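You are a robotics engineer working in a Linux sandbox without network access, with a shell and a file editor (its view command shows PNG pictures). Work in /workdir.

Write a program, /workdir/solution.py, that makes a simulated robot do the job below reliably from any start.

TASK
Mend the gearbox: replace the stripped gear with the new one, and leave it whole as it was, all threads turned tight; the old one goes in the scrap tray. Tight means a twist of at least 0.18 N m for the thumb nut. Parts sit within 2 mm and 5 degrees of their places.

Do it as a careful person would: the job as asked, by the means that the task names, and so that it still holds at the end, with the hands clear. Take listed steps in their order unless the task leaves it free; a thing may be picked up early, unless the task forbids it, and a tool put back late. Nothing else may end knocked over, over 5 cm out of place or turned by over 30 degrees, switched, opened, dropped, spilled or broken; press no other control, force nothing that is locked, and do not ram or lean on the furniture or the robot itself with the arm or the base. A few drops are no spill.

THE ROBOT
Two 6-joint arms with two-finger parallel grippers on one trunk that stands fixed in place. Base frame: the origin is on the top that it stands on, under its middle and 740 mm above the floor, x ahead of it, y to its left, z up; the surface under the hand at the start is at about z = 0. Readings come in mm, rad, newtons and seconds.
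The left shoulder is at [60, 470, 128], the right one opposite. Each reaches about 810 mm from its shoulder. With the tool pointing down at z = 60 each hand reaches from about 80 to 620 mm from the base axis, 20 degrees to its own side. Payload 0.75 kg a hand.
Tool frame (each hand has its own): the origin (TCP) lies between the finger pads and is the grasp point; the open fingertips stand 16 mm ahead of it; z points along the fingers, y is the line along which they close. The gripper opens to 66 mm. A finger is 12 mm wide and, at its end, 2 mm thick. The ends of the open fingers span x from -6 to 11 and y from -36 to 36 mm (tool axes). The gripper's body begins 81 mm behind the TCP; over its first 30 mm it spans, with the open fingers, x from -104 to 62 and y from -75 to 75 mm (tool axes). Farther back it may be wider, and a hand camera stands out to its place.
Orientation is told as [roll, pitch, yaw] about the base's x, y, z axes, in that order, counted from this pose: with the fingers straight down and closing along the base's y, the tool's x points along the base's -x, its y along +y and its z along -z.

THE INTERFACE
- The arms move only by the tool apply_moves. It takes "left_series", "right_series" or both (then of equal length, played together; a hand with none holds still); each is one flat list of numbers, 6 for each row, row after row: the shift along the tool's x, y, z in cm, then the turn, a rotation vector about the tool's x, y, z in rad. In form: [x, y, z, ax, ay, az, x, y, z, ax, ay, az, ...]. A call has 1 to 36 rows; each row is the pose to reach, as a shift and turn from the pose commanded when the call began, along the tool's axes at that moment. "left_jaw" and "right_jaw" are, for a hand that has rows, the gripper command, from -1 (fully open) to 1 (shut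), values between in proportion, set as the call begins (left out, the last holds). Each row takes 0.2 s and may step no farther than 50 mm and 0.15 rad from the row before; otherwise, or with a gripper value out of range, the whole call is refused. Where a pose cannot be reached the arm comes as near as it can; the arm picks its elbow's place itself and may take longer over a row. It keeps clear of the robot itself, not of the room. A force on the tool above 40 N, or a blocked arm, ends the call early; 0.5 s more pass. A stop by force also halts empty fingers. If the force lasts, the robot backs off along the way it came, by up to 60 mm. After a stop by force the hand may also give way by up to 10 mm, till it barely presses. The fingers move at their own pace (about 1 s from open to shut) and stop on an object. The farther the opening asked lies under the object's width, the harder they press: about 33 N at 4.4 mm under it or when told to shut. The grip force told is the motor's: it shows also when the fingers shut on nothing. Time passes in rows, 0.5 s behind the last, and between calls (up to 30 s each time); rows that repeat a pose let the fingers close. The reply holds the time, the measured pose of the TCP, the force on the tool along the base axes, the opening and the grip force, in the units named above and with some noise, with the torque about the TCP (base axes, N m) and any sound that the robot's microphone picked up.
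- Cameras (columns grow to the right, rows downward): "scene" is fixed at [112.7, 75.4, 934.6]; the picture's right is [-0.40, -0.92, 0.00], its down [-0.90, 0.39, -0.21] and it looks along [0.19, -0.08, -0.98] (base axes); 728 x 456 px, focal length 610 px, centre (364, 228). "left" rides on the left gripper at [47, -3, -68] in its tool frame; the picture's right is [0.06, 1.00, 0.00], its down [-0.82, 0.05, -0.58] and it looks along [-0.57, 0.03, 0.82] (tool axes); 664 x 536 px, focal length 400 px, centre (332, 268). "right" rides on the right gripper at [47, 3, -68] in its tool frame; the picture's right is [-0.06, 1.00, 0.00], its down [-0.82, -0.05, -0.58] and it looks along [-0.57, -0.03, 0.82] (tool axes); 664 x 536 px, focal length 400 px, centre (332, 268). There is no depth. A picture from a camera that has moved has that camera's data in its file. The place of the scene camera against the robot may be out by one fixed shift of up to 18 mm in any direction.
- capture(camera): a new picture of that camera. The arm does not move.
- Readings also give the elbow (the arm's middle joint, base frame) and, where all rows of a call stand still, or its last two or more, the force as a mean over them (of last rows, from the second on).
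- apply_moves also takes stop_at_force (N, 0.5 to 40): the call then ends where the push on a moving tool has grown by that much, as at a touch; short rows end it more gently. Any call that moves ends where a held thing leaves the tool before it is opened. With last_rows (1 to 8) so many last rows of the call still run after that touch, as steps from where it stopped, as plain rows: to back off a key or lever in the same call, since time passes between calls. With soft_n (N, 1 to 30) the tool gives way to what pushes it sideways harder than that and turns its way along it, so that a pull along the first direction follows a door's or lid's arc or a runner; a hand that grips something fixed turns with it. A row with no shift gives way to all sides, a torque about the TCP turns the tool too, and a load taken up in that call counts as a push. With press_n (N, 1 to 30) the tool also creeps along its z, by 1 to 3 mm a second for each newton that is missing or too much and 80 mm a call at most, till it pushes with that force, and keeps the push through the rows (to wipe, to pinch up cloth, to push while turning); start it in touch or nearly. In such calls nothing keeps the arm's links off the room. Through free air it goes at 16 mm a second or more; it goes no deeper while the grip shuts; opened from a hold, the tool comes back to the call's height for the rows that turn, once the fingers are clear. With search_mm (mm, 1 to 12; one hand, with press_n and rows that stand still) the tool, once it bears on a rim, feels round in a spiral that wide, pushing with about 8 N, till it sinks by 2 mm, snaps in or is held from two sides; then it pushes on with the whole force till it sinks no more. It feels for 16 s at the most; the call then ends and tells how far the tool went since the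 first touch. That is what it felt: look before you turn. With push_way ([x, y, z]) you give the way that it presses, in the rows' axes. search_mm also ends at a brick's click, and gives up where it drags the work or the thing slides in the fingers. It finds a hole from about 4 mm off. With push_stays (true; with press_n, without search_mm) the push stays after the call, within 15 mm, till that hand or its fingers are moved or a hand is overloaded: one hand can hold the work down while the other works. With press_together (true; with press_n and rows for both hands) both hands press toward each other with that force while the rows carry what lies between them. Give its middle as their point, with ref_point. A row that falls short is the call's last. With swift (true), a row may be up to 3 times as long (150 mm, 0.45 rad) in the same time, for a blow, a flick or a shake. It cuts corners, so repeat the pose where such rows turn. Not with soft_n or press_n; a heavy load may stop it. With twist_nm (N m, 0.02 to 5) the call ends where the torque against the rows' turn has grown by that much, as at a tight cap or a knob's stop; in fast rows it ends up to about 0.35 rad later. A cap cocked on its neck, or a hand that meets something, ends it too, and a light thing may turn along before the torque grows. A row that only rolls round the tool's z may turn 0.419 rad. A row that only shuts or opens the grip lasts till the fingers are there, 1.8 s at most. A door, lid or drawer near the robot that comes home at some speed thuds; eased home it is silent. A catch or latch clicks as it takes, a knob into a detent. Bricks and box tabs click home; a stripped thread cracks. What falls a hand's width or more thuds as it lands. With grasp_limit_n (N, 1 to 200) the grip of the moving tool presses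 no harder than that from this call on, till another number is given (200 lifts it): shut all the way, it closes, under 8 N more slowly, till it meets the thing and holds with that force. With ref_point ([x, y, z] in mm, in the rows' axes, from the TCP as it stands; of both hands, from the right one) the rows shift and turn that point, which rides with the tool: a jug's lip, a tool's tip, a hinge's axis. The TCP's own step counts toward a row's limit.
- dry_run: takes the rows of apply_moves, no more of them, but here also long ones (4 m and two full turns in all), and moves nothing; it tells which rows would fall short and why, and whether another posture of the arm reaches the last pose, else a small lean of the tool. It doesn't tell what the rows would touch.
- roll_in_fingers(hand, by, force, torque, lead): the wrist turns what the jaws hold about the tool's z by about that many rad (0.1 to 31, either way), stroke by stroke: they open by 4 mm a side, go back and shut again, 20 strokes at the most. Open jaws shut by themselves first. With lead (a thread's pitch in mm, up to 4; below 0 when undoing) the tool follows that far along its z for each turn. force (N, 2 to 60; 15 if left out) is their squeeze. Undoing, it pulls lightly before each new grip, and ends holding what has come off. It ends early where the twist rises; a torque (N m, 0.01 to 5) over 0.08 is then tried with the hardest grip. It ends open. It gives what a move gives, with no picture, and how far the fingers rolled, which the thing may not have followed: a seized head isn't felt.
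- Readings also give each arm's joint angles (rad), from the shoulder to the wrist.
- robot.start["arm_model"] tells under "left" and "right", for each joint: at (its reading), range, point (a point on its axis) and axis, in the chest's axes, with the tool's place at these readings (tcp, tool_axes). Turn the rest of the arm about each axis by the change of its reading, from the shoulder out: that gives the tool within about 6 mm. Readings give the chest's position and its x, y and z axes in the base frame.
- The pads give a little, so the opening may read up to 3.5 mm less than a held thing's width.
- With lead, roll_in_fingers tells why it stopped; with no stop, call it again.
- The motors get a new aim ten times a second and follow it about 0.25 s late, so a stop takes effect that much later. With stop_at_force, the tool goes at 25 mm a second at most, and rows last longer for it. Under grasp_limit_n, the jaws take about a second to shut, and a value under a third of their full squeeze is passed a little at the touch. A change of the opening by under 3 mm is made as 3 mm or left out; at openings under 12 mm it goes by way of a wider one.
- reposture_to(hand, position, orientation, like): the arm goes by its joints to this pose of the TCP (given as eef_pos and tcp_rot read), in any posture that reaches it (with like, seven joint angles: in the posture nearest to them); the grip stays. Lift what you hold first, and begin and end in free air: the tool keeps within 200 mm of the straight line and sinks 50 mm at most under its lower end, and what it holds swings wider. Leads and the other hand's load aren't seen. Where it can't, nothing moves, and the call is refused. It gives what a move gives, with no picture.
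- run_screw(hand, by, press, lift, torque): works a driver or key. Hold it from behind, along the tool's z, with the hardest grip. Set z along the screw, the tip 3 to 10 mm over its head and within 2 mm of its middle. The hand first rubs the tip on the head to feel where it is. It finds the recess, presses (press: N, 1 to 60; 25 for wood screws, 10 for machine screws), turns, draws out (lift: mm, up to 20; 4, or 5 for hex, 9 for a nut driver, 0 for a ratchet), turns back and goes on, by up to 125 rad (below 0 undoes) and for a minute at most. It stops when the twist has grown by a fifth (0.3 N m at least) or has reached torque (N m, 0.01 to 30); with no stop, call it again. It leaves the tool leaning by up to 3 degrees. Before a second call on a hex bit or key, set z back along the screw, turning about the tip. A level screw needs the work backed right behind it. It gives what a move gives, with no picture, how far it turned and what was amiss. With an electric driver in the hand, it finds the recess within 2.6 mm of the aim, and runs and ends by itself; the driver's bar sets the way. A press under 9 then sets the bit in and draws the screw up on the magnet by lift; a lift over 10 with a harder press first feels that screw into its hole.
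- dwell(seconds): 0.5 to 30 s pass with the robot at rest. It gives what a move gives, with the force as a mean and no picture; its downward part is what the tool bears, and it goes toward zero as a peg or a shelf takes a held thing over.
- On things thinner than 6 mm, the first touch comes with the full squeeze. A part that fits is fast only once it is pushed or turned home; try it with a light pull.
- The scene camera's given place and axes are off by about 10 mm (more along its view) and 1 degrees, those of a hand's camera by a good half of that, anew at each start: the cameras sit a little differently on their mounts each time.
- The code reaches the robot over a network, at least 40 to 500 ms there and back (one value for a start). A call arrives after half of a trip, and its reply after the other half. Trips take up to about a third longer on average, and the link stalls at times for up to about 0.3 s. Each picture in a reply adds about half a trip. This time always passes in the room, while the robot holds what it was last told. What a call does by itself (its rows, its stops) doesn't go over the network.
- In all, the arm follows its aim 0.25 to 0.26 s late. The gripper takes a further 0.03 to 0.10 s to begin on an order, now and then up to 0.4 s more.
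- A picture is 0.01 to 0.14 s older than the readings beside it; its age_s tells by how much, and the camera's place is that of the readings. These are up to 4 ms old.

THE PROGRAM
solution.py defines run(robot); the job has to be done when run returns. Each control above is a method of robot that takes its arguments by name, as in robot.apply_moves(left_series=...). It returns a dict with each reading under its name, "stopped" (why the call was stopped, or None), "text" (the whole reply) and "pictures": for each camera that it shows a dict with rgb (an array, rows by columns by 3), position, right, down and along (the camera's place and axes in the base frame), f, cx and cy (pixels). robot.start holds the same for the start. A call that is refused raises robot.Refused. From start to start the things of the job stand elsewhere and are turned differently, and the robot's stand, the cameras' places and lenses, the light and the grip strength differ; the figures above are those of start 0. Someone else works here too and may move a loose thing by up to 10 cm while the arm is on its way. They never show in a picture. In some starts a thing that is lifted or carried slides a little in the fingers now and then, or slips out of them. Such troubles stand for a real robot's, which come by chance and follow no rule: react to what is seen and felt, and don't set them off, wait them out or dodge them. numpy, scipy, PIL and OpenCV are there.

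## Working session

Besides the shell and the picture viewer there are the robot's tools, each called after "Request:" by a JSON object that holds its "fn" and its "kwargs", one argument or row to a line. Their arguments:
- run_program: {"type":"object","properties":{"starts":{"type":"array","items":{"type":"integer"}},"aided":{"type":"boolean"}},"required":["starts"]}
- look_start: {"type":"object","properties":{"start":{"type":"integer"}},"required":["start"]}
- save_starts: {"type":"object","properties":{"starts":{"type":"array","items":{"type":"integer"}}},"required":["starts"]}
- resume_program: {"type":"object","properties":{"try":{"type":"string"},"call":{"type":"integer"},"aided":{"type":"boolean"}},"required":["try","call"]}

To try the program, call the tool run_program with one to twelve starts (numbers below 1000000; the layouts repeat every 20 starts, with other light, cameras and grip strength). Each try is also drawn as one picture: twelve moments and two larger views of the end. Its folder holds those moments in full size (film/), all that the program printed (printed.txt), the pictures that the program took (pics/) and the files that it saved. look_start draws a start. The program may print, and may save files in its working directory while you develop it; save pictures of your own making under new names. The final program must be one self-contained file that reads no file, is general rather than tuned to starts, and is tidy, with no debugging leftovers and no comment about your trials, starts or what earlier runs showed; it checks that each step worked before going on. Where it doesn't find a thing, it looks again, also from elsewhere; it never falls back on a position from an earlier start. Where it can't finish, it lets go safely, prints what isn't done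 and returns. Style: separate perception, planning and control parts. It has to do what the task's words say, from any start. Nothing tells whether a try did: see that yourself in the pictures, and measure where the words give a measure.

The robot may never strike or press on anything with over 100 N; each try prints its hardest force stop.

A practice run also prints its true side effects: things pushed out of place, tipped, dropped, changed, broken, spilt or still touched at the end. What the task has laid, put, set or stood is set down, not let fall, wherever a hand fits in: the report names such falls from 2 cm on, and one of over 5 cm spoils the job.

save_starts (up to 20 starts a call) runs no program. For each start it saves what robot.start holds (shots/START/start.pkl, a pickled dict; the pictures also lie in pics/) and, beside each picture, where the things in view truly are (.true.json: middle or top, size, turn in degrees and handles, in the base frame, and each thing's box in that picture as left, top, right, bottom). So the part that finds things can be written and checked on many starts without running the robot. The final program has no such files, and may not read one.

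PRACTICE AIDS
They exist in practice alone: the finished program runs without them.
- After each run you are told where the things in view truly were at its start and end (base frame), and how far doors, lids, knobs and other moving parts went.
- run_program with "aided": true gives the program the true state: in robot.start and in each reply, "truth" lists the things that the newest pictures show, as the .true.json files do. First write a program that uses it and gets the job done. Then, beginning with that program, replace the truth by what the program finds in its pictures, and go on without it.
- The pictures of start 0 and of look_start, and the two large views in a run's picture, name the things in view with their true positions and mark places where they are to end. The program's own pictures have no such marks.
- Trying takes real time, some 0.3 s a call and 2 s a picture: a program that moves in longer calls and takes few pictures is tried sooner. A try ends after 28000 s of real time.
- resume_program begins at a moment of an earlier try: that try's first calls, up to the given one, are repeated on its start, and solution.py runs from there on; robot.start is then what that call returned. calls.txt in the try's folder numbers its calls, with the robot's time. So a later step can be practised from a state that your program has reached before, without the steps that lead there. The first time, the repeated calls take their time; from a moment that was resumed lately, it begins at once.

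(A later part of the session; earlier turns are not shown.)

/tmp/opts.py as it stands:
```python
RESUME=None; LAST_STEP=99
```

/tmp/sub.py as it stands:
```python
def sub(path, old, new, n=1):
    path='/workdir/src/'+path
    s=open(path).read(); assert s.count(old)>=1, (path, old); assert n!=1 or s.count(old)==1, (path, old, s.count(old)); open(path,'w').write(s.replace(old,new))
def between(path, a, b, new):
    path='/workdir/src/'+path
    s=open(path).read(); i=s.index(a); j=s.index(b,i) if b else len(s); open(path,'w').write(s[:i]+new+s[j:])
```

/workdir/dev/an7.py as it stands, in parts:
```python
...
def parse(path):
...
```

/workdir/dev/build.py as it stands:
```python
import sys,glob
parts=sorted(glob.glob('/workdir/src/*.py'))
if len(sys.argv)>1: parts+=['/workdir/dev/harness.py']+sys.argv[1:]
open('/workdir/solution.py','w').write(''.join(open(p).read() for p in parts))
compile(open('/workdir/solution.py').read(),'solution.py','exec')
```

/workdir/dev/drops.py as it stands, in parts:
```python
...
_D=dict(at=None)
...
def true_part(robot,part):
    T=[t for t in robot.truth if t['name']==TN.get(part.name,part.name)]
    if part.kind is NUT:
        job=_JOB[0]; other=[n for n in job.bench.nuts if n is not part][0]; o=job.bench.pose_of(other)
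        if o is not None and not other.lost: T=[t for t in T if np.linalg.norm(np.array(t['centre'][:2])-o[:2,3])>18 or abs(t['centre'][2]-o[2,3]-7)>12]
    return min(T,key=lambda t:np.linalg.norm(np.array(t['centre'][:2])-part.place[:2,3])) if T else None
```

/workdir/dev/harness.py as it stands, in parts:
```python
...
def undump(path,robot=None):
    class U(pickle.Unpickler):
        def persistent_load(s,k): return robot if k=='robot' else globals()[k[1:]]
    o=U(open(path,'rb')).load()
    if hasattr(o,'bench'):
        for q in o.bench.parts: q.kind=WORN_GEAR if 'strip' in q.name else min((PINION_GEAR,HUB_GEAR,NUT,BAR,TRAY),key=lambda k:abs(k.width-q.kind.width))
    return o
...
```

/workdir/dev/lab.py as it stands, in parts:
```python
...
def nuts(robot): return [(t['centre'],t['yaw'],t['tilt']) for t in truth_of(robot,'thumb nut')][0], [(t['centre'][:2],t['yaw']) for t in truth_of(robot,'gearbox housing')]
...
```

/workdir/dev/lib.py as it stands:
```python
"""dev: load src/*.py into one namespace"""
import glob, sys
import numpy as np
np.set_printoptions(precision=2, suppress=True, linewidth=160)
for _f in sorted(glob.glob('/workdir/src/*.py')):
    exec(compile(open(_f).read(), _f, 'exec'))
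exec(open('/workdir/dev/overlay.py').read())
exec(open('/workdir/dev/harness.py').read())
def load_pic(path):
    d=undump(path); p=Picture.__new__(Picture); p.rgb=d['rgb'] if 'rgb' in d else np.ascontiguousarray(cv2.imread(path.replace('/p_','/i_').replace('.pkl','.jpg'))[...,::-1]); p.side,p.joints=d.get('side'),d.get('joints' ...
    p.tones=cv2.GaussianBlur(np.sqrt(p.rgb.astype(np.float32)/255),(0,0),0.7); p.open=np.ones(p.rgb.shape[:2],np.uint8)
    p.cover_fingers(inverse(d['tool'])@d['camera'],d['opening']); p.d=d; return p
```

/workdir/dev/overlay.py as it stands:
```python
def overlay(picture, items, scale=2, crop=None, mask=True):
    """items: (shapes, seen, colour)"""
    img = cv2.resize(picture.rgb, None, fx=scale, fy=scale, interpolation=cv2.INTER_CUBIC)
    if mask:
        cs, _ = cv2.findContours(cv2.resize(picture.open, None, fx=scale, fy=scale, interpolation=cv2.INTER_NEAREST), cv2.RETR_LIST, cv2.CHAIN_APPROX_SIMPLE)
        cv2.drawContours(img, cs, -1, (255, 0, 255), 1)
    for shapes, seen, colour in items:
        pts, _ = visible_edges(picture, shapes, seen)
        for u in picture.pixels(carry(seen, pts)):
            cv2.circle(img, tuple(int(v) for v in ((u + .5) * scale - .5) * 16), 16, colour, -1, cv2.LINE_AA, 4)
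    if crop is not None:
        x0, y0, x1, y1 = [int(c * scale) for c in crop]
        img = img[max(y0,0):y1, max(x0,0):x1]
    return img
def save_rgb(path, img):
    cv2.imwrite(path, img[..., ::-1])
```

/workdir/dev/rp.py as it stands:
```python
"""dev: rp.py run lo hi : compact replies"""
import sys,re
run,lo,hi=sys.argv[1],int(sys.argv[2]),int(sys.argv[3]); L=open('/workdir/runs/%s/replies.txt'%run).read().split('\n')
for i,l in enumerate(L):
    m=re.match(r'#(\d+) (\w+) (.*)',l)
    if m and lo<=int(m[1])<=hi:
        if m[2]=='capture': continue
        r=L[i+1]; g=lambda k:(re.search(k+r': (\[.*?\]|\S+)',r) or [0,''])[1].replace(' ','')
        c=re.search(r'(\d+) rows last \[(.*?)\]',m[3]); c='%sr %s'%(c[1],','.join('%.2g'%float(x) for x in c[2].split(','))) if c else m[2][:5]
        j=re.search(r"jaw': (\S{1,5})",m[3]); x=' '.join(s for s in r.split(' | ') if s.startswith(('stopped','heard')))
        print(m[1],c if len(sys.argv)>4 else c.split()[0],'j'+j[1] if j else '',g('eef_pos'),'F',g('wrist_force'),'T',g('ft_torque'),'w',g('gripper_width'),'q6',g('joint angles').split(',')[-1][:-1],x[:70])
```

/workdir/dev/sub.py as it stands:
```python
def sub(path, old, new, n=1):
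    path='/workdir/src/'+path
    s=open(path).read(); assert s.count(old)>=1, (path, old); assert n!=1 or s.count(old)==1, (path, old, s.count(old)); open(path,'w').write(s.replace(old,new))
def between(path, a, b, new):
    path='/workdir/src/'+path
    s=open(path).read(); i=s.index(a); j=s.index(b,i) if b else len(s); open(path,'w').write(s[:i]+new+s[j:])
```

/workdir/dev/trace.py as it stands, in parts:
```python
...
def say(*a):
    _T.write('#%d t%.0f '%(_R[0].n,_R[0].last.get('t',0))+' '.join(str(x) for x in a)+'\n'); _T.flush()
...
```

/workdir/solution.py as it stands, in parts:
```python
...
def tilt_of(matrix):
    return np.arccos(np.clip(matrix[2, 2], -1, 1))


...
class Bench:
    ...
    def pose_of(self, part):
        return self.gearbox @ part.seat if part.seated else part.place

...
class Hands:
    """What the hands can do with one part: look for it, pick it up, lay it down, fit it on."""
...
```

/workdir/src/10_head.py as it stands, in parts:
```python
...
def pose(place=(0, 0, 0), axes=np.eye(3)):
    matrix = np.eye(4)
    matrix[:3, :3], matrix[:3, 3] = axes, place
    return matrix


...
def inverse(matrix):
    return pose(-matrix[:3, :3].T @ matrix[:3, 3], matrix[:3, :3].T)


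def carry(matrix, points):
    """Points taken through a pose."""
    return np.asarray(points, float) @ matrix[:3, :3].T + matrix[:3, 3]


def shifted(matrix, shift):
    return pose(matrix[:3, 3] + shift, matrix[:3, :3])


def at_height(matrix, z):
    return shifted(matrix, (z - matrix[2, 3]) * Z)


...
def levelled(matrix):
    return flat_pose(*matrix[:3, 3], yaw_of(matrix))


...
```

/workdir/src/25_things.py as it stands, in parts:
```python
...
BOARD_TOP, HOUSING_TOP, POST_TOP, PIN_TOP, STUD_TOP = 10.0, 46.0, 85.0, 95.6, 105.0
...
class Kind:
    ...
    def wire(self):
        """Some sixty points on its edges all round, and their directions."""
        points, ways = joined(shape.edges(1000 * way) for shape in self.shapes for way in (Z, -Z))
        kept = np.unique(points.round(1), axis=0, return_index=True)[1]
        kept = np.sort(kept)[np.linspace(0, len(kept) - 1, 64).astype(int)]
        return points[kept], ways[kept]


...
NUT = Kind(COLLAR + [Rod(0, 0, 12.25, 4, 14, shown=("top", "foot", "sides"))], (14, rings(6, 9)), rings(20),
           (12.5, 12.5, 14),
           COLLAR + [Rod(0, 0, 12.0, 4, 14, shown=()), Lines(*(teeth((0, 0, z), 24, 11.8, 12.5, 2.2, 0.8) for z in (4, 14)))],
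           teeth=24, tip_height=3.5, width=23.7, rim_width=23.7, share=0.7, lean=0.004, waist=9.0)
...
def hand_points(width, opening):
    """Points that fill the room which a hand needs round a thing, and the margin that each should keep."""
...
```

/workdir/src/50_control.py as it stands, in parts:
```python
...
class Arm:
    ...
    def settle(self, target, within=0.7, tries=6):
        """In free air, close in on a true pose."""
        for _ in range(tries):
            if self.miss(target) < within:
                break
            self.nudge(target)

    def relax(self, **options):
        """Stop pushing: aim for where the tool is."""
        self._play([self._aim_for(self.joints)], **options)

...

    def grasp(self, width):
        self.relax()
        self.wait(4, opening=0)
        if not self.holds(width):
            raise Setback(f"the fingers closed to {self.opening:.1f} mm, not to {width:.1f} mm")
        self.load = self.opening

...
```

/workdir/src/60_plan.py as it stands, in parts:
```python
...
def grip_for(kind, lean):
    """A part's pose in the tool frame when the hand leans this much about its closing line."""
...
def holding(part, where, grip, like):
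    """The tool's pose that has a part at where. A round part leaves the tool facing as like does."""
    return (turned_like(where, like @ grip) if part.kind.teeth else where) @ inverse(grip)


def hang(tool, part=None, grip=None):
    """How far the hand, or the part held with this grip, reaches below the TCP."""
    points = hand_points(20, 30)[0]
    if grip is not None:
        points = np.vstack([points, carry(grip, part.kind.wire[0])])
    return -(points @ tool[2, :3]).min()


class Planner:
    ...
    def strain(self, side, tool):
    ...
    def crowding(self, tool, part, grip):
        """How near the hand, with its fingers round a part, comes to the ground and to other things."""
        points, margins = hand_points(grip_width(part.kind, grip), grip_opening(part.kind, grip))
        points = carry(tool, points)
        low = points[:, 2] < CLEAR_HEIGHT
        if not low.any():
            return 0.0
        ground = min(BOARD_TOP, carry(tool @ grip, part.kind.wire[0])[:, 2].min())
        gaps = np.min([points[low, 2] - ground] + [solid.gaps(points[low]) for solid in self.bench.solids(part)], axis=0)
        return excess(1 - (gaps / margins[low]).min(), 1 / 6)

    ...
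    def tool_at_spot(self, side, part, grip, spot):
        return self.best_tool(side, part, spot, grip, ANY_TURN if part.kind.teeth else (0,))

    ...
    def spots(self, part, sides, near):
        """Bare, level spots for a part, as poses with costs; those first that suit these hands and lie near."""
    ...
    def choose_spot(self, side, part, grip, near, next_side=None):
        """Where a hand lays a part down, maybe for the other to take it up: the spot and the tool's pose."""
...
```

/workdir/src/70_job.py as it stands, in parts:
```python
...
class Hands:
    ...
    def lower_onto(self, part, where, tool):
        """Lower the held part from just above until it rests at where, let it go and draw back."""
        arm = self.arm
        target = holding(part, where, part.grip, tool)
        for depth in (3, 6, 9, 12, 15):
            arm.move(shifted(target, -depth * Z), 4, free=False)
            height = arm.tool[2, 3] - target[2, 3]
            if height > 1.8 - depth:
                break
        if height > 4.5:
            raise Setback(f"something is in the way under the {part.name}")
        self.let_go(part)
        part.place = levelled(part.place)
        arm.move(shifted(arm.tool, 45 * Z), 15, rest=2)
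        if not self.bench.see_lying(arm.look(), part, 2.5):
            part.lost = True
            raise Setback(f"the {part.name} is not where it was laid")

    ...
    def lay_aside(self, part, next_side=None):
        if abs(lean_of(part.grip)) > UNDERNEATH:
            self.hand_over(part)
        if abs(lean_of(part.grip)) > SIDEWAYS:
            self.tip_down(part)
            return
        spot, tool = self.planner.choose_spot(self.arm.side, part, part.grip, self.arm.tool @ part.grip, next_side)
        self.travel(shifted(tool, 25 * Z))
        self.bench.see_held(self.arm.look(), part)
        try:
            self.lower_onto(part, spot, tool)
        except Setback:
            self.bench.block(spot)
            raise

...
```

View /tmp/m.png

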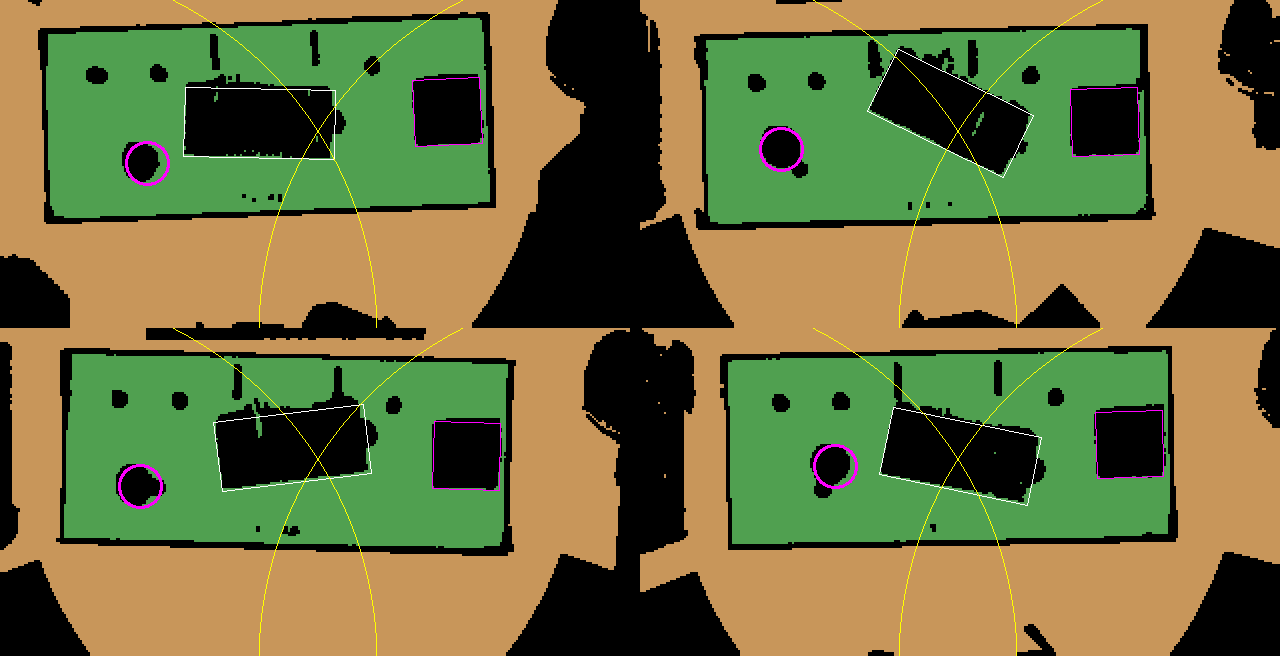

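View /tmp/m2.png

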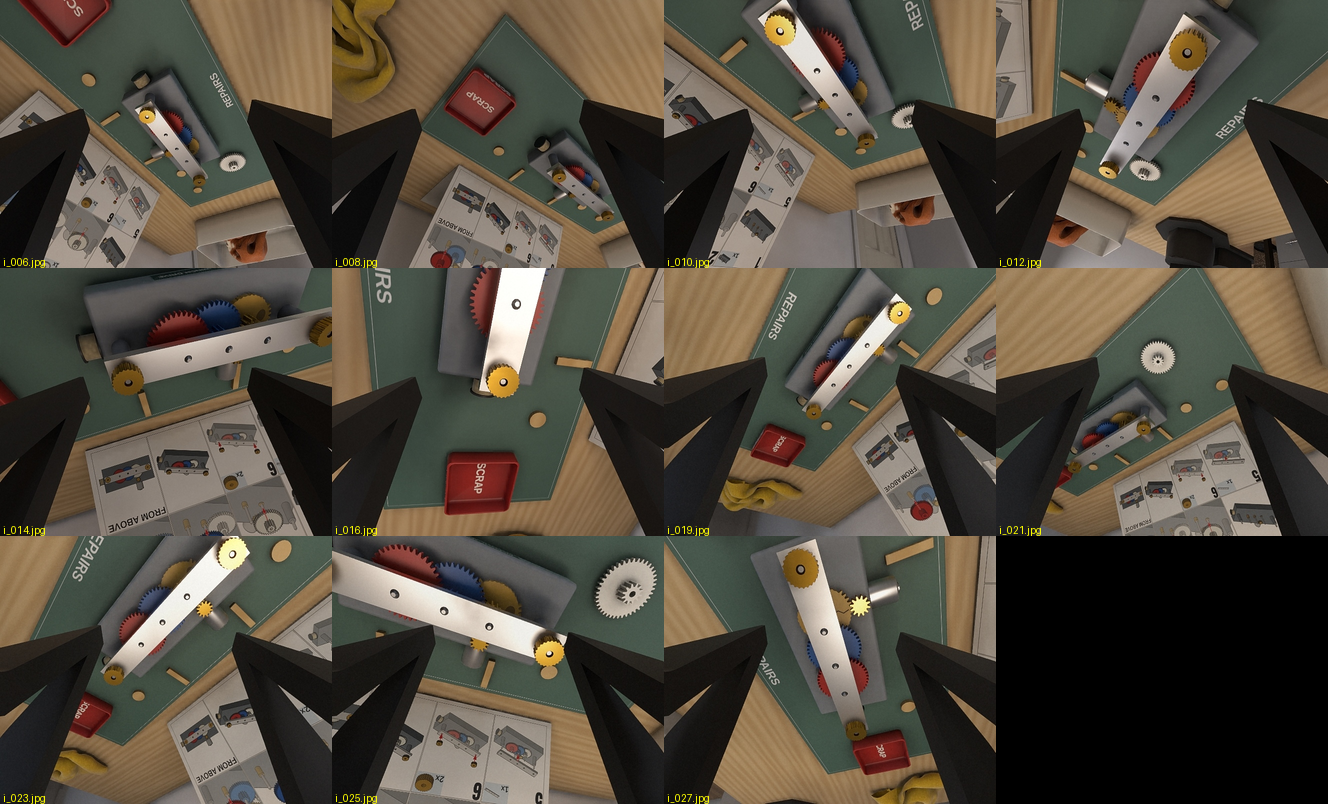

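```bash
cd /workdir; grep -a "^#2[0-3][0-9] " runs/036_start179/trace.txt | cut -c1-220 | head -32; cat > /tmp/a.py <<'EOF'
exec(open('/workdir/dev/lib.py').read())
d=undump('/workdir/runs/036_start179/p_232.pkl')
for p in d['parts']:
    if p[3] is not None: print(p[0],p[3].round(2))
print(grip_for(NUT,0).round(2))
EOF
python3 /tmp/a.py; cat src/25_things.py
```

```text
#200 t376   settle 5 0.54 stretch 588
#202 t378   regrip right nut 2.90 = 4.60
#208 t390   see_gearbox  = True [0.92 n76 c0 d(0.0 -0.1 0.1|-0.0 0.0)]
#208 t390   fit_part  right nut [371.1  -7.2  96. ]  = [371.1  -7.3  98.3] [0.97 n171 c1 d(0.1 -0.0 2.3|0.1 0.3)]
#213 t397   settle 5 0.38 stretch 589
#215 t400   regrip right nut 2.90 = 5.58
#221 t412   see_gearbox  = True [0.92 n77 c0 d(-0.2 -0.1 0.1|-0.1 0.0)]
#221 t412   fit_part  right nut [371.1  -7.1  96. ]  = [370.7  -6.9  98.8] [0.96 n170 c1 d(-0.1 -0.3 2.8|0.1 0.3)]
#227 t421   settle 6 1.40 stretch 589
#229 t424   regrip right nut 2.90 = 6.10
#232 t430   fit_part  right nut [371.6  -8.1 118.4]  = [372.3  -7.4 123.6] [0.96 n112 c29 d(-0.6 0.6 5.3|0.1 0.1)]
#232 t430 > lay_aside right nut
#232 t430 !! choose_spot there is no room to lay the right nut down
#232 t430 > recover
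#233 t434 > lay_aside right nut
#233 t434 !! choose_spot there is no room to lay the right nut down
#233 t434 > recover
#234 t436 > lay_aside right nut
#234 t436 !! choose_spot there is no room to lay the right nut down
#234 t436 > recover
#235 t440 > lay_aside right nut
#235 t440 !! choose_spot there is no room to lay the right nut down
#235 t440 > recover
#236 t442 > lay_aside right nut
#236 t442 !! choose_spot there is no room to lay the right nut down
#236 t442 > recover
#237 t445 > lay_aside right nut
#237 t445 !! choose_spot there is no room to lay the right nut down
#237 t445 > recover
#238 t448 > lay_aside right nut
#238 t448 !! choose_spot there is no room to lay the right nut down
#238 t448 > recover
right nut [[-0.69  0.73  0.01  0.48]
 [ 0.73  0.69 -0.    0.  ]
 [-0.    0.   -1.   17.62]
 [ 0.    0.    0.    1.  ]]
[[-1.   0.   0.   0. ]
 [ 0.   1.   0.   0. ]
 [ 0.   0.  -1.  19.5]
 [ 0.   0.   0.   1. ]]


# =====================================================================
# Perception: the things of the job
# =====================================================================
# The gearbox's frame lies on the table under the middle of its bar, x along the bar
# toward the winch drum. A loose part's frame is at the middle of its underside.

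BOARD_TOP, HOUSING_TOP, POST_TOP, PIN_TOP, STUD_TOP = 10.0, 46.0, 85.0, 95.6, 105.0
PINS, BOSS_TOPS, STUDS = (-39.0, 0.0, 39.0), (46.4, 54.4, 62.4), (-94.0, 94.0)
THREAD_PITCH, THREAD_LENGTH = 1.0, 6.0
TRAY_FLOOR, TRAY_RIM = 4.0, 26.0
FINGERTIP = 16.0


def dots(xs, ys):
    return np.array(list(product(xs, ys)), float)


def rings(*radii):
    return np.vstack([circle((0, 0, 0), radius, radius / 3)[0][:, :2] for radius in radii])


def square(half, count):
    points = dots(*[np.linspace(-half, half, count + 1)] * 2)
    return points[np.abs(points).max(1) == half]


def lifted(points, z):
    return np.c_[points, np.full(len(points), z)]


@dataclass(eq=False)
class Kind:
    """What things of one sort have in common."""
    shapes: list                # the outline as seen from afar
    face: tuple                 # a height, and points there that have the thing's colour
    around: np.ndarray          # points beside it that do not
    size: tuple = (0, 0, 0)     # half length, half width, height
    detail: list = None         # the outline as seen from close by
    teeth: int = 0              # of a round thing
    tip_height: float = 0.0     # of the fingertips over its underside, in a grasp
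    width: float = 0.0          # the opening that the gripper reads on it, from above
    rim_width: float = 0.0      # and on its broadest part
    share: float = 0.6          # how much of its outline must lie on edges for a fit to count
    lean: float = 0.03          # how far it may well lean where it lies
    waist: float = 4.0          # the height of the middle of its broadest part
    walls: list = None          # of a hollow thing

    def middle_of(self, where):
        return carry(where, self.waist * Z)

    @cached_property
    def wire(self):
        """Some sixty points on its edges all round, and their directions."""
        points, ways = joined(shape.edges(1000 * way) for shape in self.shapes for way in (Z, -Z))
        kept = np.unique(points.round(1), axis=0, return_index=True)[1]
        kept = np.sort(kept)[np.linspace(0, len(kept) - 1, 64).astype(int)]
        return points[kept], ways[kept]


def gear_kind(width, share):
    body = [Rod(0, 0, 31.7, 0, 6, shown=()), Rod(0, 0, 10.8, 6, 20, shown=()),
            Lines(*(circle((0, 0, z), 3.15, 0.8) for z in (0, 20)))]
    plain = Faces(*(Lines(circle((0, 0, z), 30.3, 1.5)) for z in (0, 6)), 3)
    toothed = Faces(*(Lines(teeth((0, 0, z), 40, 28.15, 31.4, 2.9, 1.25)) for z in (0, 6)), 3)
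    return Kind(body + [plain], (6, rings(19, 25)), rings(40), (31.5, 31.5, 20), body + [toothed],
                teeth=40, tip_height=8.0, width=width, rim_width=59.0, share=share, lean=0.12, waist=3.0)


GEARS = PINION_GEAR, HUB_GEAR, WORN_GEAR = gear_kind(15.9, 0.65), gear_kind(17.8, 0.65), gear_kind(15.9, 0.45)
COLLAR = [Rod(0, 0, 6.3, 0, 4, shown=("top", "foot", "sides")), Lines(*(circle((0, 0, z), 3.2, 0.7) for z in (0, 14)))]
NUT = Kind(COLLAR + [Rod(0, 0, 12.25, 4, 14, shown=("top", "foot", "sides"))], (14, rings(6, 9)), rings(20),
           (12.5, 12.5, 14),
           COLLAR + [Rod(0, 0, 12.0, 4, 14, shown=()), Lines(*(teeth((0, 0, z), 24, 11.8, 12.5, 2.2, 0.8) for z in (4, 14)))],
           teeth=24, tip_height=3.5, width=23.7, rim_width=23.7, share=0.7, lean=0.004, waist=9.0)
BAR = Kind([Block((-108, -15, 0), (108, 15, 8)),
            Lines(*(circle((x, 0, z), 3.35, 1.5) for x in PINS + STUDS for z in (0, 8)))],
           (8, dots(range(-102, 103, 17), (-9, 9))),
           np.vstack([dots(range(-90, 91, 30), (-25, 25)), dots((-118, 118), (-8, -3, 3, 8))]), (108, 15, 8),
           tip_height=1.5, width=29.6, share=0.8)
TRAY = Kind([Block((-50, -50, 0), (50, 50, TRAY_RIM), radius=1.0)], (TRAY_RIM, square(41, 4)), square(64, 6),
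            (50, 50, TRAY_RIM), share=0.75,
            walls=[Placed([Block((45, -50, 0), (50, 50, TRAY_RIM))], flat_pose(0, 0, 0, k * np.pi / 2)) for k in range(4)])

HOUSING = [
    Block((-113.2, -52.1, BOARD_TOP), (113.2, 52.1, HOUSING_TOP), radius=4.8),
    Block((-55, 25, BOARD_TOP), (-23, 86, 56), shown=False),
    Block((110, -18, BOARD_TOP), (134, 18, 44), shown=False),
    *(Rod(x, 0, 8.3, HOUSING_TOP, POST_TOP, shown=("sides",)) for x in STUDS),
    *(Rod(x, 0, 3.3, POST_TOP, STUD_TOP - 1, shown=()) for x in STUDS),
    *(Rod(x, 0, 5.75, HOUSING_TOP, top) for x, top in zip(PINS, BOSS_TOPS)),
    *(Rod(x, 0, 3.3, HOUSING_TOP, PIN_TOP - 2, shown=()) for x in PINS),
    Lines(*(circle((x, 0, STUD_TOP), 2.1, 1.0) for x in STUDS), *(circle((x, 0, PIN_TOP), 1.6, 1.0) for x in PINS)),
]
HOUSING_COLOURS = [
    ("grey", HOUSING_TOP, dots((-105, -90, -75, 75, 90, 105), (-44, -32, 32, 44))),
    ("not grey", HOUSING_TOP, np.vstack([dots((-100, -75, 0, 25, 50, 75, 100), (-68, 68)), dots((-130, 130), (-45, -35, 35, 45))])),
]

# Straight stretches of a finger's outline in the tool frame, y counted from its inner face.
FINGER_EDGES = np.array([[[13.63, 14.43, -12.65], [8.84, 3.79, 11.55]],
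                         [[6.40, 0.05, 16.00], [0.00, 0.00, 16.00]],
                         [[-4.34, 0.68, 9.35], [-19.80, 4.96, -32.60]]])
FINGER_COVER = np.array([[8.5, -0.3, 17], [-2, -0.3, 17], [-25, 6.0, -45], [-5, 90, -45], [21, 90, -28], [17, 22, -28]])


def on_both_fingers(points, opening):
    return [(points + (0, opening / 2, 0)) * (1, side, 1) for side in (-1, 1)]


def finger_shapes(opening):
    return [Lines(*(segment(a, b, 1.2) for finger in on_both_fingers(FINGER_EDGES, opening) for a, b in finger))]


@lru_cache
def hand_points(width, opening):
    """Points that fill the room which a hand needs round a thing, and the margin that each should keep."""
    fingers = [(x, side * y, FINGERTIP - back) for back in np.arange(0, 96, 4.0) for side in (-1, 1)
               for x in np.linspace(-2 - 0.37 * back, 8 + 0.2 * back, 3 + int(back / 12))
               for y in np.linspace(width / 2, opening / 2 + 2 + 0.43 * back, 3 + int(back / 15))]
    body = [lifted(dots(np.linspace(-104, 62, 15), np.linspace(-75, 75, 14)), -81)]
    body += [lifted(square(1, 10) * (83, 75) - (21, 0), z) for z in range(-96, -200, -15)]
    body += [lifted(dots(range(30, 67, 9), range(-24, 25, 12)), z) for z in (-60, -72)]
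    points = np.vstack([fingers] + body)
    return points, np.where(np.arange(len(points)) < len(fingers), 3.0, 12.0)


@dataclass(eq=False)
class Part:
    """A thing of the job. It is seated in the gearbox, lies at a place, or is held with a grip."""
    name: str
    kind: Kind
    colour: str
    seat: np.ndarray = None     # where it belongs, in the gearbox's frame
    seated: bool = False
    place: np.ndarray = None    # where it was last seen lying, in the base frame
    grip: np.ndarray = None     # how it is held, in the tool frame
    lost: bool = False          # place only tells where to begin the search
    astray: bool = False        # it has fallen, or lies in a way that it was not laid

    @property
    def face(self):
        return (self.colour, *self.kind.face)

    def colours(self, ground):
        """Its pattern of colours when it lies on this ground."""
        return [self.face, (ground, self.kind.face[0], self.kind.around)]
```

View /workdir/runs/036_start179/i_232.jpg

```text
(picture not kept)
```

```bash
cd /workdir; cat > /tmp/a.py <<'EOF'
exec(open('/workdir/dev/lib.py').read())
d=undump('/workdir/runs/036_start179/p_232.pkl')
job=undump('/workdir/runs/036_start179/ck_116.pkl'); b=job.bench; P=job.planner
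b.calibration.state=d['cal'].state
nut=b.nuts[1]; nut.seated=False
for p in d['parts']:
    if p[3] is not None: nut.grip=p[3]
for dz in (0,-5.2):
  g=shifted(nut.grip,dz*Z)
  for cost,spot in P.spots(nut,{'right'},d['tool']@nut.grip)[:4]:
    e,t=P.tool_at_spot('right',nut,g,spot); print(dz,'%.1f'%cost,spot[:3,3],e,P.crowding(t,nut,g),P.strain('right',t))
EOF
python3 /tmp/a.py;  grep -a "^#1[2-9][0-9] " runs/036_start179/trace.txt | grep -a "settle\|regrip" | cut -c1-120 | head -32; python3 dev/rp.py 036_start179 221 232 | cut -c1-250
```

```text
0 1.1 [ 340. -111.   10.] 8.036851973786845 7.775947027240611 0.25999594453322156
0 1.1 [313. -99.  10.] 7.915404235963215 7.775947027240611 0.13886282799324862
0 1.1 [286. -75.  10.] 7.893619892264555 7.775947027240611 0.11716352605051185
0 1.2 [289. -99.  10.] 7.778753684390846 7.775947027240611 0.00278946852456262
-5.2 1.1 [ 340. -111.   10.] 173.93591544661243 173.93276187194996 0.0031413399930446634
-5.2 1.1 [313. -99.  10.] 173.93773731663003 173.93276187194996 0.004946318842023287
-5.2 1.1 [286. -75.  10.] 173.93437460952495 173.93276187194996 0.001602350523321136
-5.2 1.2 [289. -99.  10.] 173.9355687662506 173.93276187194996 0.0027890703736616626
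#129 t257   settle 6 1.25 stretch 587
#138 t270   settle 6 0.44 stretch 587
#140 t273   regrip right nut 2.90 = 0.00
#150 t291   settle 4 0.52 stretch 587
#152 t294   regrip right nut 2.90 = 0.78
#160 t309   settle 2 0.55 stretch 588
#162 t311   regrip right nut 2.90 = 1.85
#173 t330   settle 5 0.57 stretch 588
#175 t333   regrip right nut 2.90 = 2.66
#187 t353   settle 6 1.11 stretch 588
#189 t356   regrip right nut 2.90 = 3.63
222 3r  [365.3,-16.2,120.8] F [2.1,3.0,0.6] T [0.02,0.04,-0.01] w 34.6 q6 2.894 
223 3r  [364.8,-16.4,120.9] F [0.5,0.3,-0.3] T [-0.01,-0.07,0.01] w 34.6 q6 2.896 
224 3r  [364.3,-16.7,122.5] F [-2.7,-4.7,-2.1] T [0.02,-0.03,-0.01] w 34.6 q6 2.896 
225 3r  [363.6,-18.3,119.3] F [-3.3,-5.5,-1.6] T [0.07,-0.01,0.0] w 34.6 q6 2.896 
226 3r  [364.6,-16.7,120.1] F [-0.8,-0.8,-1.5] T [0.02,0.06,0.05] w 34.6 q6 2.896 
227 3r  [364.6,-16.7,120.4] F [-0.7,0.1,-1.1] T [-0.01,0.03,-0.01] w 34.6 q6 2.896 
228 1r  [363.4,-16.8,116.7] F [5.0,8.0,1.2] T [-0.1,-0.01,-0.03] w 34.6 q6 2.896 
229 4r j1.0} [364.6,-18.8,114.3] F [1.4,2.2,-0.9] T [0.06,-0.03,-0.01] w 23.6 q6 2.894 
230 15r  [366.0,-17.7,120.4] F [5.0,7.2,4.5] T [-0.1,0.07,-0.06] w 23.6 q6 -2.89 
231 8r  [365.6,-17.4,139.9] F [-5.8,-9.8,-3.0] T [0.04,-0.03,-0.01] w 23.6 q6 -2.89 
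```

```bash
cd /workdir; cat dev/rp.py; cat > /tmp/a.py <<'EOF'
import re,glob,ast,numpy as np
np.set_printoptions(precision=1,suppress=True,linewidth=170)
def calls(d):
    L=open(d+'/replies.txt',errors='ignore').read().split('\n'); out=[]
    for i,l in enumerate(L):
        m=re.match(r'#(\d+) (\w+) (\{.*\})',l)
        if m and m[2]!='capture' and 'eef_pos' in L[i+1]:
            a=ast.literal_eval(m[3]); side=a.get('hand') or ('left' if 'left_series' in a else 'right')
            g=lambda k:np.array(ast.literal_eval(re.search(k+r': (\[.*?\]|[-\d.]+)',L[i+1])[1]))
            s=a.get(side+'_series','0 rows last [0,0,0,0,0,0]')
            out.append(dict(n=int(m[1]),side=side,rows=int(s.split()[0]),last=np.array(ast.literal_eval(s.split('last ')[1])),jaw=a.get(side+'_jaw'),pos=g('eef_pos'),q=g('joint angles'),F=g('wrist_force'),w=g('gripper_width')))
    return out
if __name__=='__main__':
  R=[]
  for d in sorted(glob.glob('/workdir/runs/036_*')):
    C=calls(d)
    for i,c in enumerate(C):
        if c['jaw']==1.0 and c['rows']==4:
            p=C[i-2]['pos']; st=np.linalg.norm(p+(0,0,200)-np.array([60,470*(1 if c['side']=='left' else -1),128]))
            R.append((int(d[-3:]),c['n'],st,*(c['pos']-p),*(C[i+1]['pos']-p if C[i+1]['rows']>10 and abs(C[i+1]['last'][5])>.3 else (np.nan,)*3),*C[i-1]['last'][:3]*10))
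  R=np.array(R)
  for lo,hi in ((300,480),(480,520),(520,545),(545,565),(565,575),(575,620)):
    r=R[(R[:,2]>lo)&(R[:,2]<=hi)]
    print(lo,hi,len(r),'grasp mean',r[:,3:6].mean(0),'sd',r[:,3:6].std(0),'min z %.1f'%r[:,5].min(),'after roll',np.nanmean(r[:,6:9],0),np.nanstd(r[:,6:9],0),'relax cmd sd',r[:,9:].std(0))
  print(R[R[:,0]==179])
EOF
cp /tmp/a.py dev/calls.py; python3 /tmp/a.py
```

```text
"""dev: rp.py run lo hi : compact replies"""
import sys,re
run,lo,hi=sys.argv[1],int(sys.argv[2]),int(sys.argv[3]); L=open('/workdir/runs/%s/replies.txt'%run).read().split('\n')
for i,l in enumerate(L):
    m=re.match(r'#(\d+) (\w+) (.*)',l)
    if m and lo<=int(m[1])<=hi:
        if m[2]=='capture': continue
        r=L[i+1]; g=lambda k:(re.search(k+r': (\[.*?\]|\S+)',r) or [0,''])[1].replace(' ','')
        c=re.search(r'(\d+) rows last \[(.*?)\]',m[3]); c='%sr %s'%(c[1],','.join('%.2g'%float(x) for x in c[2].split(','))) if c else m[2][:5]
        j=re.search(r"jaw': (\S{1,5})",m[3]); x=' '.join(s for s in r.split(' | ') if s.startswith(('stopped','heard')))
        print(m[1],c if len(sys.argv)>4 else c.split()[0],'j'+j[1] if j else '',g('eef_pos'),'F',g('wrist_force'),'T',g('ft_torque'),'w',g('gripper_width'),'q6',g('joint angles').split(',')[-1][:-1],x[:70])
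300 480 182 grasp mean [0.  0.1 0.1] sd [0.4 0.4 0.2] min z -0.6 after roll [0.  0.1 0.1] [0.4 0.4 0.7] relax cmd sd [1.3 0.8 2. ]
480 520 120 grasp mean [ 0.1 -0.1  0.1] sd [0.4 0.4 0.3] min z -0.9 after roll [ 0.1 -0.1  0.2] [0.4 0.4 0.9] relax cmd sd [1.5 0.7 2.5]
520 545 76 grasp mean [ 0.   0.  -0.1] sd [0.4 0.4 0.4] min z -2.4 after roll [ 0.  0. -0.] [0.5 0.4 0.9] relax cmd sd [1.  0.6 2.4]
545 565 40 grasp mean [ 0.1 -0.  -0.1] sd [0.5 0.4 0.3] min z -1.4 after roll [ 0.  -0.2 -0.1] [0.4 0.6 0.8] relax cmd sd [0.9 0.5 3. ]
565 575 39 grasp mean [0.  0.  0.2] sd [0.4 0.6 0.8] min z -2.0 after roll [0.1 0.  0.1] [0.5 0.5 1. ] relax cmd sd [0.8 0.5 3.2]
575 620 26 grasp mean [-0.1 -0.5 -0.4] sd [0.5 0.6 1.5] min z -6.1 after roll [-0.4 -0.4  0.2] [0.8 0.4 0.8] relax cmd sd [1.4 0.5 4.3]
[[179.   44.  458.3  -0.1  -0.4   0.   -0.2  -0.8   0.5   0.2  -0.5  -0.5]
 [179.   55.  458.    0.3   0.2  -0.1   0.1   0.1   0.8   0.1   0.4   0.5]
 [179.   65.  458.7   0.2  -0.7  -0.1   0.1  -0.9   0.7  -2.   -1.2   2.3]
 [179.   74.  459.6  -0.1   0.3   0.   -0.4   0.    0.9   0.8   0.1  -0. ]
 [179.   82.  459.1   0.1  -0.1   0.1   0.1  -0.1   0.9  -0.7  -0.2  -0.2]
 [179.   91.  460.3   0.2   0.2   0.1   0.    0.2   1.1  -0.3   0.5   0.1]
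 [179.  104.  460.6   0.1   0.2   0.    0.    0.    0.5  -0.4  -0.2  -0.2]
 [179.  140.  578.1  -0.2  -0.6   0.9  -0.6  -0.3   1.8  -1.   -0.4   2. ]
 [179.  152.  578.2  -0.3  -0.2  -0.1  -0.3   0.1   0.7  -0.2  -0.3  -6. ]
 [179.  162.  579.2   0.2   0.1   0.3   0.2  -0.3   0.8  -0.6  -0.4   2.5]
 [179.  175.  578.7  -0.7  -1.2  -2.   -1.7  -0.8  -1.4  -0.1   0.6   7.5]
 [179.  189.  579.3   0.2  -0.9  -0.1  -0.5  -0.4   0.7   0.9  -0.3  -3.3]
 [179.  202.  579.7  -0.2  -0.6  -1.4  -0.4  -0.2  -0.6   0.5   0.2  -2.5]
 [179.  215.  580.   -0.1  -0.9  -0.3  -0.9  -0.4   0.1   0.8  -0.1  -2.9]
 [179.  229.  579.    0.   -2.1  -6.1   1.4  -1.    0.   -1.9  -0.4   4.3]]
```

```bash
cd /workdir; cat > /tmp/e.py <<'EOF'
exec(open('/workdir/dev/sub.py').read())
sub('50_control.py','''    def grasp(self, width):
        self.relax()
''','''    def grasp(self, width):
        here = self.tool
        self.relax()
        self.settle(here, 2.0)
''')
sub('60_plan.py','''def hang(tool, part=None, grip=None):''','''def footing(grip):
    """A grip as it would be if the part reached a little lower than the hand does, in case it does not."""
    lowest = carry(inverse(grip), hand_points(20, 30)[0])[:, 2].min()
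    return grip @ pose(min(lowest - 1.0, 0) * Z)


def hang(tool, part=None, grip=None):''')
sub('70_job.py','target = holding(part, where, part.grip, tool)\n        for depth','target = holding(part, where, footing(part.grip), tool)\n        for depth')
sub('70_job.py','''        spot, tool = self.planner.choose_spot(self.arm.side, part, part.grip, self.arm.tool @ part.grip, next_side)
''','''        where = self.arm.tool @ part.grip
        spot, tool = self.planner.choose_spot(self.arm.side, part, footing(part.grip), where, next_side)
''')
sub('60_plan.py','''        ground = min(BOARD_TOP, carry(tool @ grip, part.kind.wire[0])[:, 2].min())''','''        ground = min(BOARD_TOP, carry(tool @ grip, part.kind.wire[0])[:, 2].min())''')
sub('70_job.py','''        part.place = levelled(part.place)
''','''        part.place = at_height(levelled(part.place), min(part.place[2, 3], where[2, 3] + 2))
''')
EOF
python3 /tmp/e.py; grep -ah -o "heard[^|]*\|[Ss]ound[^|]*" runs/036_*/replies.txt | sort | uniq -c | head; grep -a -B3 -A14 "slipped" runs/036_start173/trace.txt | cut -c1-170; grep -ac "slipped" runs/0[23]*/printed.txt | grep -v ":0"
```

```text
#204 t365   fit_part  right nut [288.  -58.1  96. ]  = [287.7 -58.3  98.2] [0.96 n171 c1 d(0.2 -0.3 2.2|0.2 0.3)]
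#205 t367   settle 1 0.33 stretch 507
#207 t369   regrip right nut 2.90 = 5.81
#209 t375 !! pick_up the part slipped out of the fingers
#209 t375 > recover
#212 t379 > find right nut
#214 t387   see_gearbox  = True [0.90 n566 c1 d(-0.4 1.0 0.3|-0.1 0.1)]
#216 t392   see_gearbox  = True [0.92 n377 c5 d(1.4 -0.5 -0.5|-0.2 -0.1)]
#219 t402   see_gearbox  = True [0.95 n403 c3 d(-0.9 -0.1 0.4|0.1 0.1)]
#219 t402 > examine right nut 
#221 t408   see_gearbox  = True [0.96 n154 c1 d(-0.0 -0.4 -0.1|-0.1 -0.0)]
#223 t414   see_gearbox  = True [0.92 n182 c1 d(0.2 -0.5 -0.2|-0.1 -0.0)]
#225 t419   see_gearbox  = True [0.85 n380 c6 d(0.3 -0.2 -0.9|-0.0 -0.1)]
#225 t419   fit_part  right nut [361.2 -28.1  26.4]  = [360.1 -26.8  27. ] [0.81 n163 c2 d(0.3 -1.7 -0.6|-1.7 -0.3)]
#225 t419   fit_part  right nut [361.2 -28.1  26.4]  = [360.1 -28.5  27.5] [0.80 n163 c2 d(-1.0 -0.6 -1.0|0.2 1.5)]
#225 t419   fit_part  right nut [361.2 -28.1  26.4]  = [361.4 -28.3  26.9] [0.86 n161 c1 d(0.0 0.2 -0.5|1.5 -0.0)]
#225 t419   see_astray  right nut [360.4 -27.7  25.2] = True
#225 t419   choose_rescue right nut = right [2.2 0.  2.8]
runs/029_start111/printed.txt:1
runs/030_start110/printed.txt:1
runs/030_start111/printed.txt:2
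runs/031_start113/printed.txt:2
runs/031_start114/printed.txt:2
runs/031_start117/printed.txt:2
runs/031_start120/printed.txt:2
runs/031_start124/printed.txt:2
runs/031_start126/printed.txt:2
runs/031_start128/printed.txt:2
runs/031_start129/printed.txt:2
runs/031_start135/printed.txt:2
runs/035_start148/printed.txt:1
runs/036_start173/printed.txt:1
```

```bash
cd /workdir; grep -a "^#2\(2[5-9]\|[3-6][0-9]\) " runs/036_start173/trace.txt | cut -c1-170 | head -30; python3 dev/rp.py 036_start173 206 212 1 | cut -c1-250; grep -a -A1 "^#209 " runs/036_start173/replies.txt | cut -c200-700; python3 dev/sl.py runs/036_* | cut -c1-200
```

```text
#225 t419   see_gearbox  = True [0.85 n380 c6 d(0.3 -0.2 -0.9|-0.0 -0.1)]
#225 t419   fit_part  right nut [361.2 -28.1  26.4]  = [360.1 -26.8  27. ] [0.81 n163 c2 d(0.3 -1.7 -0.6|-1.7 -0.3)]
#225 t419   fit_part  right nut [361.2 -28.1  26.4]  = [360.1 -28.5  27.5] [0.80 n163 c2 d(-1.0 -0.6 -1.0|0.2 1.5)]
#225 t419   fit_part  right nut [361.2 -28.1  26.4]  = [361.4 -28.3  26.9] [0.86 n161 c1 d(0.0 0.2 -0.5|1.5 -0.0)]
#225 t419   see_astray  right nut [360.4 -27.7  25.2] = True
#225 t419   choose_rescue right nut = right [2.2 0.  2.8]
#225 t419 > pick_up right nut right [2.2 0.  2.8]
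#229 t438   fit_part  right nut [361.2 -28.1  26.4]  = [360.4 -28.3  27.6] [0.73 n131 c0 d(-0.7 -0.5 -1.2|0.0 0.0)]
#231 t440   fit_part  right nut [360.4 -28.3  27.6]  = [359.7 -27.6  23.7] [0.87 n204 c3 d(0.1 -1.0 3.9|0.0 -0.0)]
#234 t446   settle 2 0.37 stretch 557
#239 t457   fit_part  right nut [362.3 -32.6 134.5]  = [362.2 -32.5 133. ] [0.86 n171 c2 d(-0.0 -0.1 1.5|0.2 -0.3)]
#239 t457 > lay_aside right nut
#239 t457 > hand_over right nut
#241 t465   fit_part  right nut [288.7   3.9 283.5]  = [288.7   4.3 283.4] [0.88 n171 c0 d(-0.1 -0.1 0.4|0.3 0.2)]
#244 t473   fit_part  right nut [288.7   4.3 283.4]  = [289.6   3.3 282.6] [0.94 n113 c2 d(-0.9 1.1 -0.7|0.8 5.8)]
#246 t475   fit_part  right nut [289.6   3.3 282.6]  = [288.6   2.3 282.9] [0.88 n173 c1 d(0.3 -0.7 -1.2|-0.9 -3.5)]
#253 t485   settle 6 0.50 stretch 401
#260 t498   fit_part  right nut [288.4   2.3 282.7]  = [287.9   1.5 283.6] [0.96 n127 c3 d(0.8 -0.3 -1.0|-0.2 -1.8)]
#260 t498   choose_spot left right nut [ 0.5 -0.2 20.1] [287.9   1.5 283.6] None = [205. 264.  10.] [204.8 264.1  30.1]
#263 t508   fit_part  right nut [204.1 266.2  33.4]  = [204.1 266.3  33.5] [0.98 n126 c0 d(0.0 -0.0 0.2|0.2 0.1)]
#264 t511 > let_go right nut
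#268 t515   fit_part  right nut [204.4 263.4   9.6]  = [204.4 263.9  11.8] [0.94 n173 c1 d(0.3 -0.4 2.2|0.0 0.1)]
#269 t516 == STEP 3 take_out bar CK
#269 t516   choose_grasp bar None = left [ 0.   0.  17.5] None
#269 t516 > pick_up bar left [ 0.   0.  17.5]
206 1r 0.2,0.059,-0.31,-0.0012,0.0086,0.0011  [284.7,-61.7,121.5] F [-0.2,-1.0,-1.2] T [-0.03,0.06,-0.03] w 34.3 q6 2.899 
207 4r 0,0,0,0,0,0 j1.0} [284.7,-61.6,121.8] F [-0.6,-1.6,0.4] T [0.02,-0.08,-0.06] w 23.5 q6 2.899 
208 15r 0,0,0,0,0,0.48  [284.9,-61.0,123.0] F [-0.6,-0.9,-1.4] T [0.05,0.01,-0.01] w 23.5 q6 -2.885 
209 8r 0.12,-0.12,-3.3,0.0035,0.018,0.014  [286.2,-59.9,147.8] F [1.3,1.1,-2.3] T [0.11,-0.04,0.04] w 0.0 q6 -2.885 stopped in row 8 (right hand): the held thing left the tool; the comma
210 5r 0,0,0,0,0,0  [286.2,-59.9,147.8] F [0.8,1.1,0.5] T [-0.01,0.05,-0.01] w 0.0 q6 -2.885 
211 3r 0,0,0,0,0,0 j-0.09 [286.2,-59.9,147.8] F [-0.2,-0.1,0.5] T [0.01,0.05,-0.02] w 36.0 q6 -2.885 
212 repos  [285.6,-60.3,147.8] F [-1.8,-1.8,-1.4] T [0.03,-0.05,-0.02] w 36.0 q6 -2.885 

es: [1.058, 0.403, 0.0, 1.278, 0.021, 1.471, -2.885] | stopped in row 8 (right hand): the held thing left the tool; the commanded pose is now the measured one
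161 608 slide right nut [ 0.4 -0.6 -1.3] [ 0.  1. -0.]
164 319 moved stripped gear [172.   1.  10.] -> [171.  97.  10.] 0
164 509 slide left nut [-0.4 -0.4 -1.8] [-0.  0.  0.]
166 647 slide right nut [ 0.2 -0.5 -1.7] [-0.  0.  0.]
168 261 slide bar [-0.9  0.  -0.7] [-0.  6.  1.]
173 513 slide bar [ 0.   0.  -2.5] [0. 0. 0.]
175 335 moved stripped gear [165.  -1.  10.] -> [165.  49.  10.] 0
```

```bash
cd /workdir; cat dev/b.sh; cat > dev/x22.py <<'EOF'

# ---------------------------------------------------------------- dev: random drops during the whole job
_th=Hands.take_hold; _RND=[None]; _ND=[0]
def _th2(h,part,where):
    _th(h,part,where); r=_R[0]
    if _RND[0] is None: _RND[0]=random.Random(int(abs(r.start['left_eef_pos'][0]*1000+r.start['right_eef_pos'][1]*77))+SEED)
    rnd=_RND[0]; _D['at']=None
    if _ND[0]<MAXDROPS and rnd.random()<PDROP:
        _D['at']=rnd.choice((rnd.randrange(2,9),rnd.randrange(2,9),rnd.randrange(5,30),rnd.randrange(10,50))); _ND[0]+=1
Hands.take_hold=_th2
Hands.find=(lambda f: lambda s,p: (f(s,p),_told(s,p))[0])(Hands.find)
def _told(job,part):
    b=job.bench; w=b.pose_of(part); keep=part.place; part.place=w; t=true_part(_R[0],part); part.place=keep
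    say('FOUND',part.name,carry(inverse(b.gearbox),carry(w,part.kind.size[2]/2*Z)).round(0),'%.0f'%np.degrees(tilt_of(w)),'seated'*part.seated,'TRUE',t and carry(inverse(b.gearbox),t['centre']).round(0),t and t.get('tilt'))
EOF
cat > dev/d.sh <<'EOF'
#!/bin/bash
# d.sh seed pdrop maxdrops [run call] : traced build with own random drops
cd /workdir
if [ -n "$4" ]; then R="('$4',$5)"; else R=None; fi
echo "RESUME=$R; LAST_STEP=99; SEED=$1; PDROP=$2; MAXDROPS=$3" > /tmp/opts.py
python3 dev/build.py /tmp/opts.py dev/trace.py dev/drops.py dev/x22.py
EOF
chmod +x dev/d.sh; dev/d.sh 1 0.2 3; python3 -c "import ast;ast.parse(open('/workdir/solution.py').read())"
```

```text
#!/bin/sh
# dev/b.sh [folder call [last step]] : traced build
if [ -n "$1" ] && [ "$1" != - ]; then R="('$1',$2)"; else R=None; fi
echo "RESUME=$R; LAST_STEP=${3:-99}" > /tmp/opts.py
python3 /workdir/dev/build.py /tmp/opts.py /workdir/dev/trace.py
```

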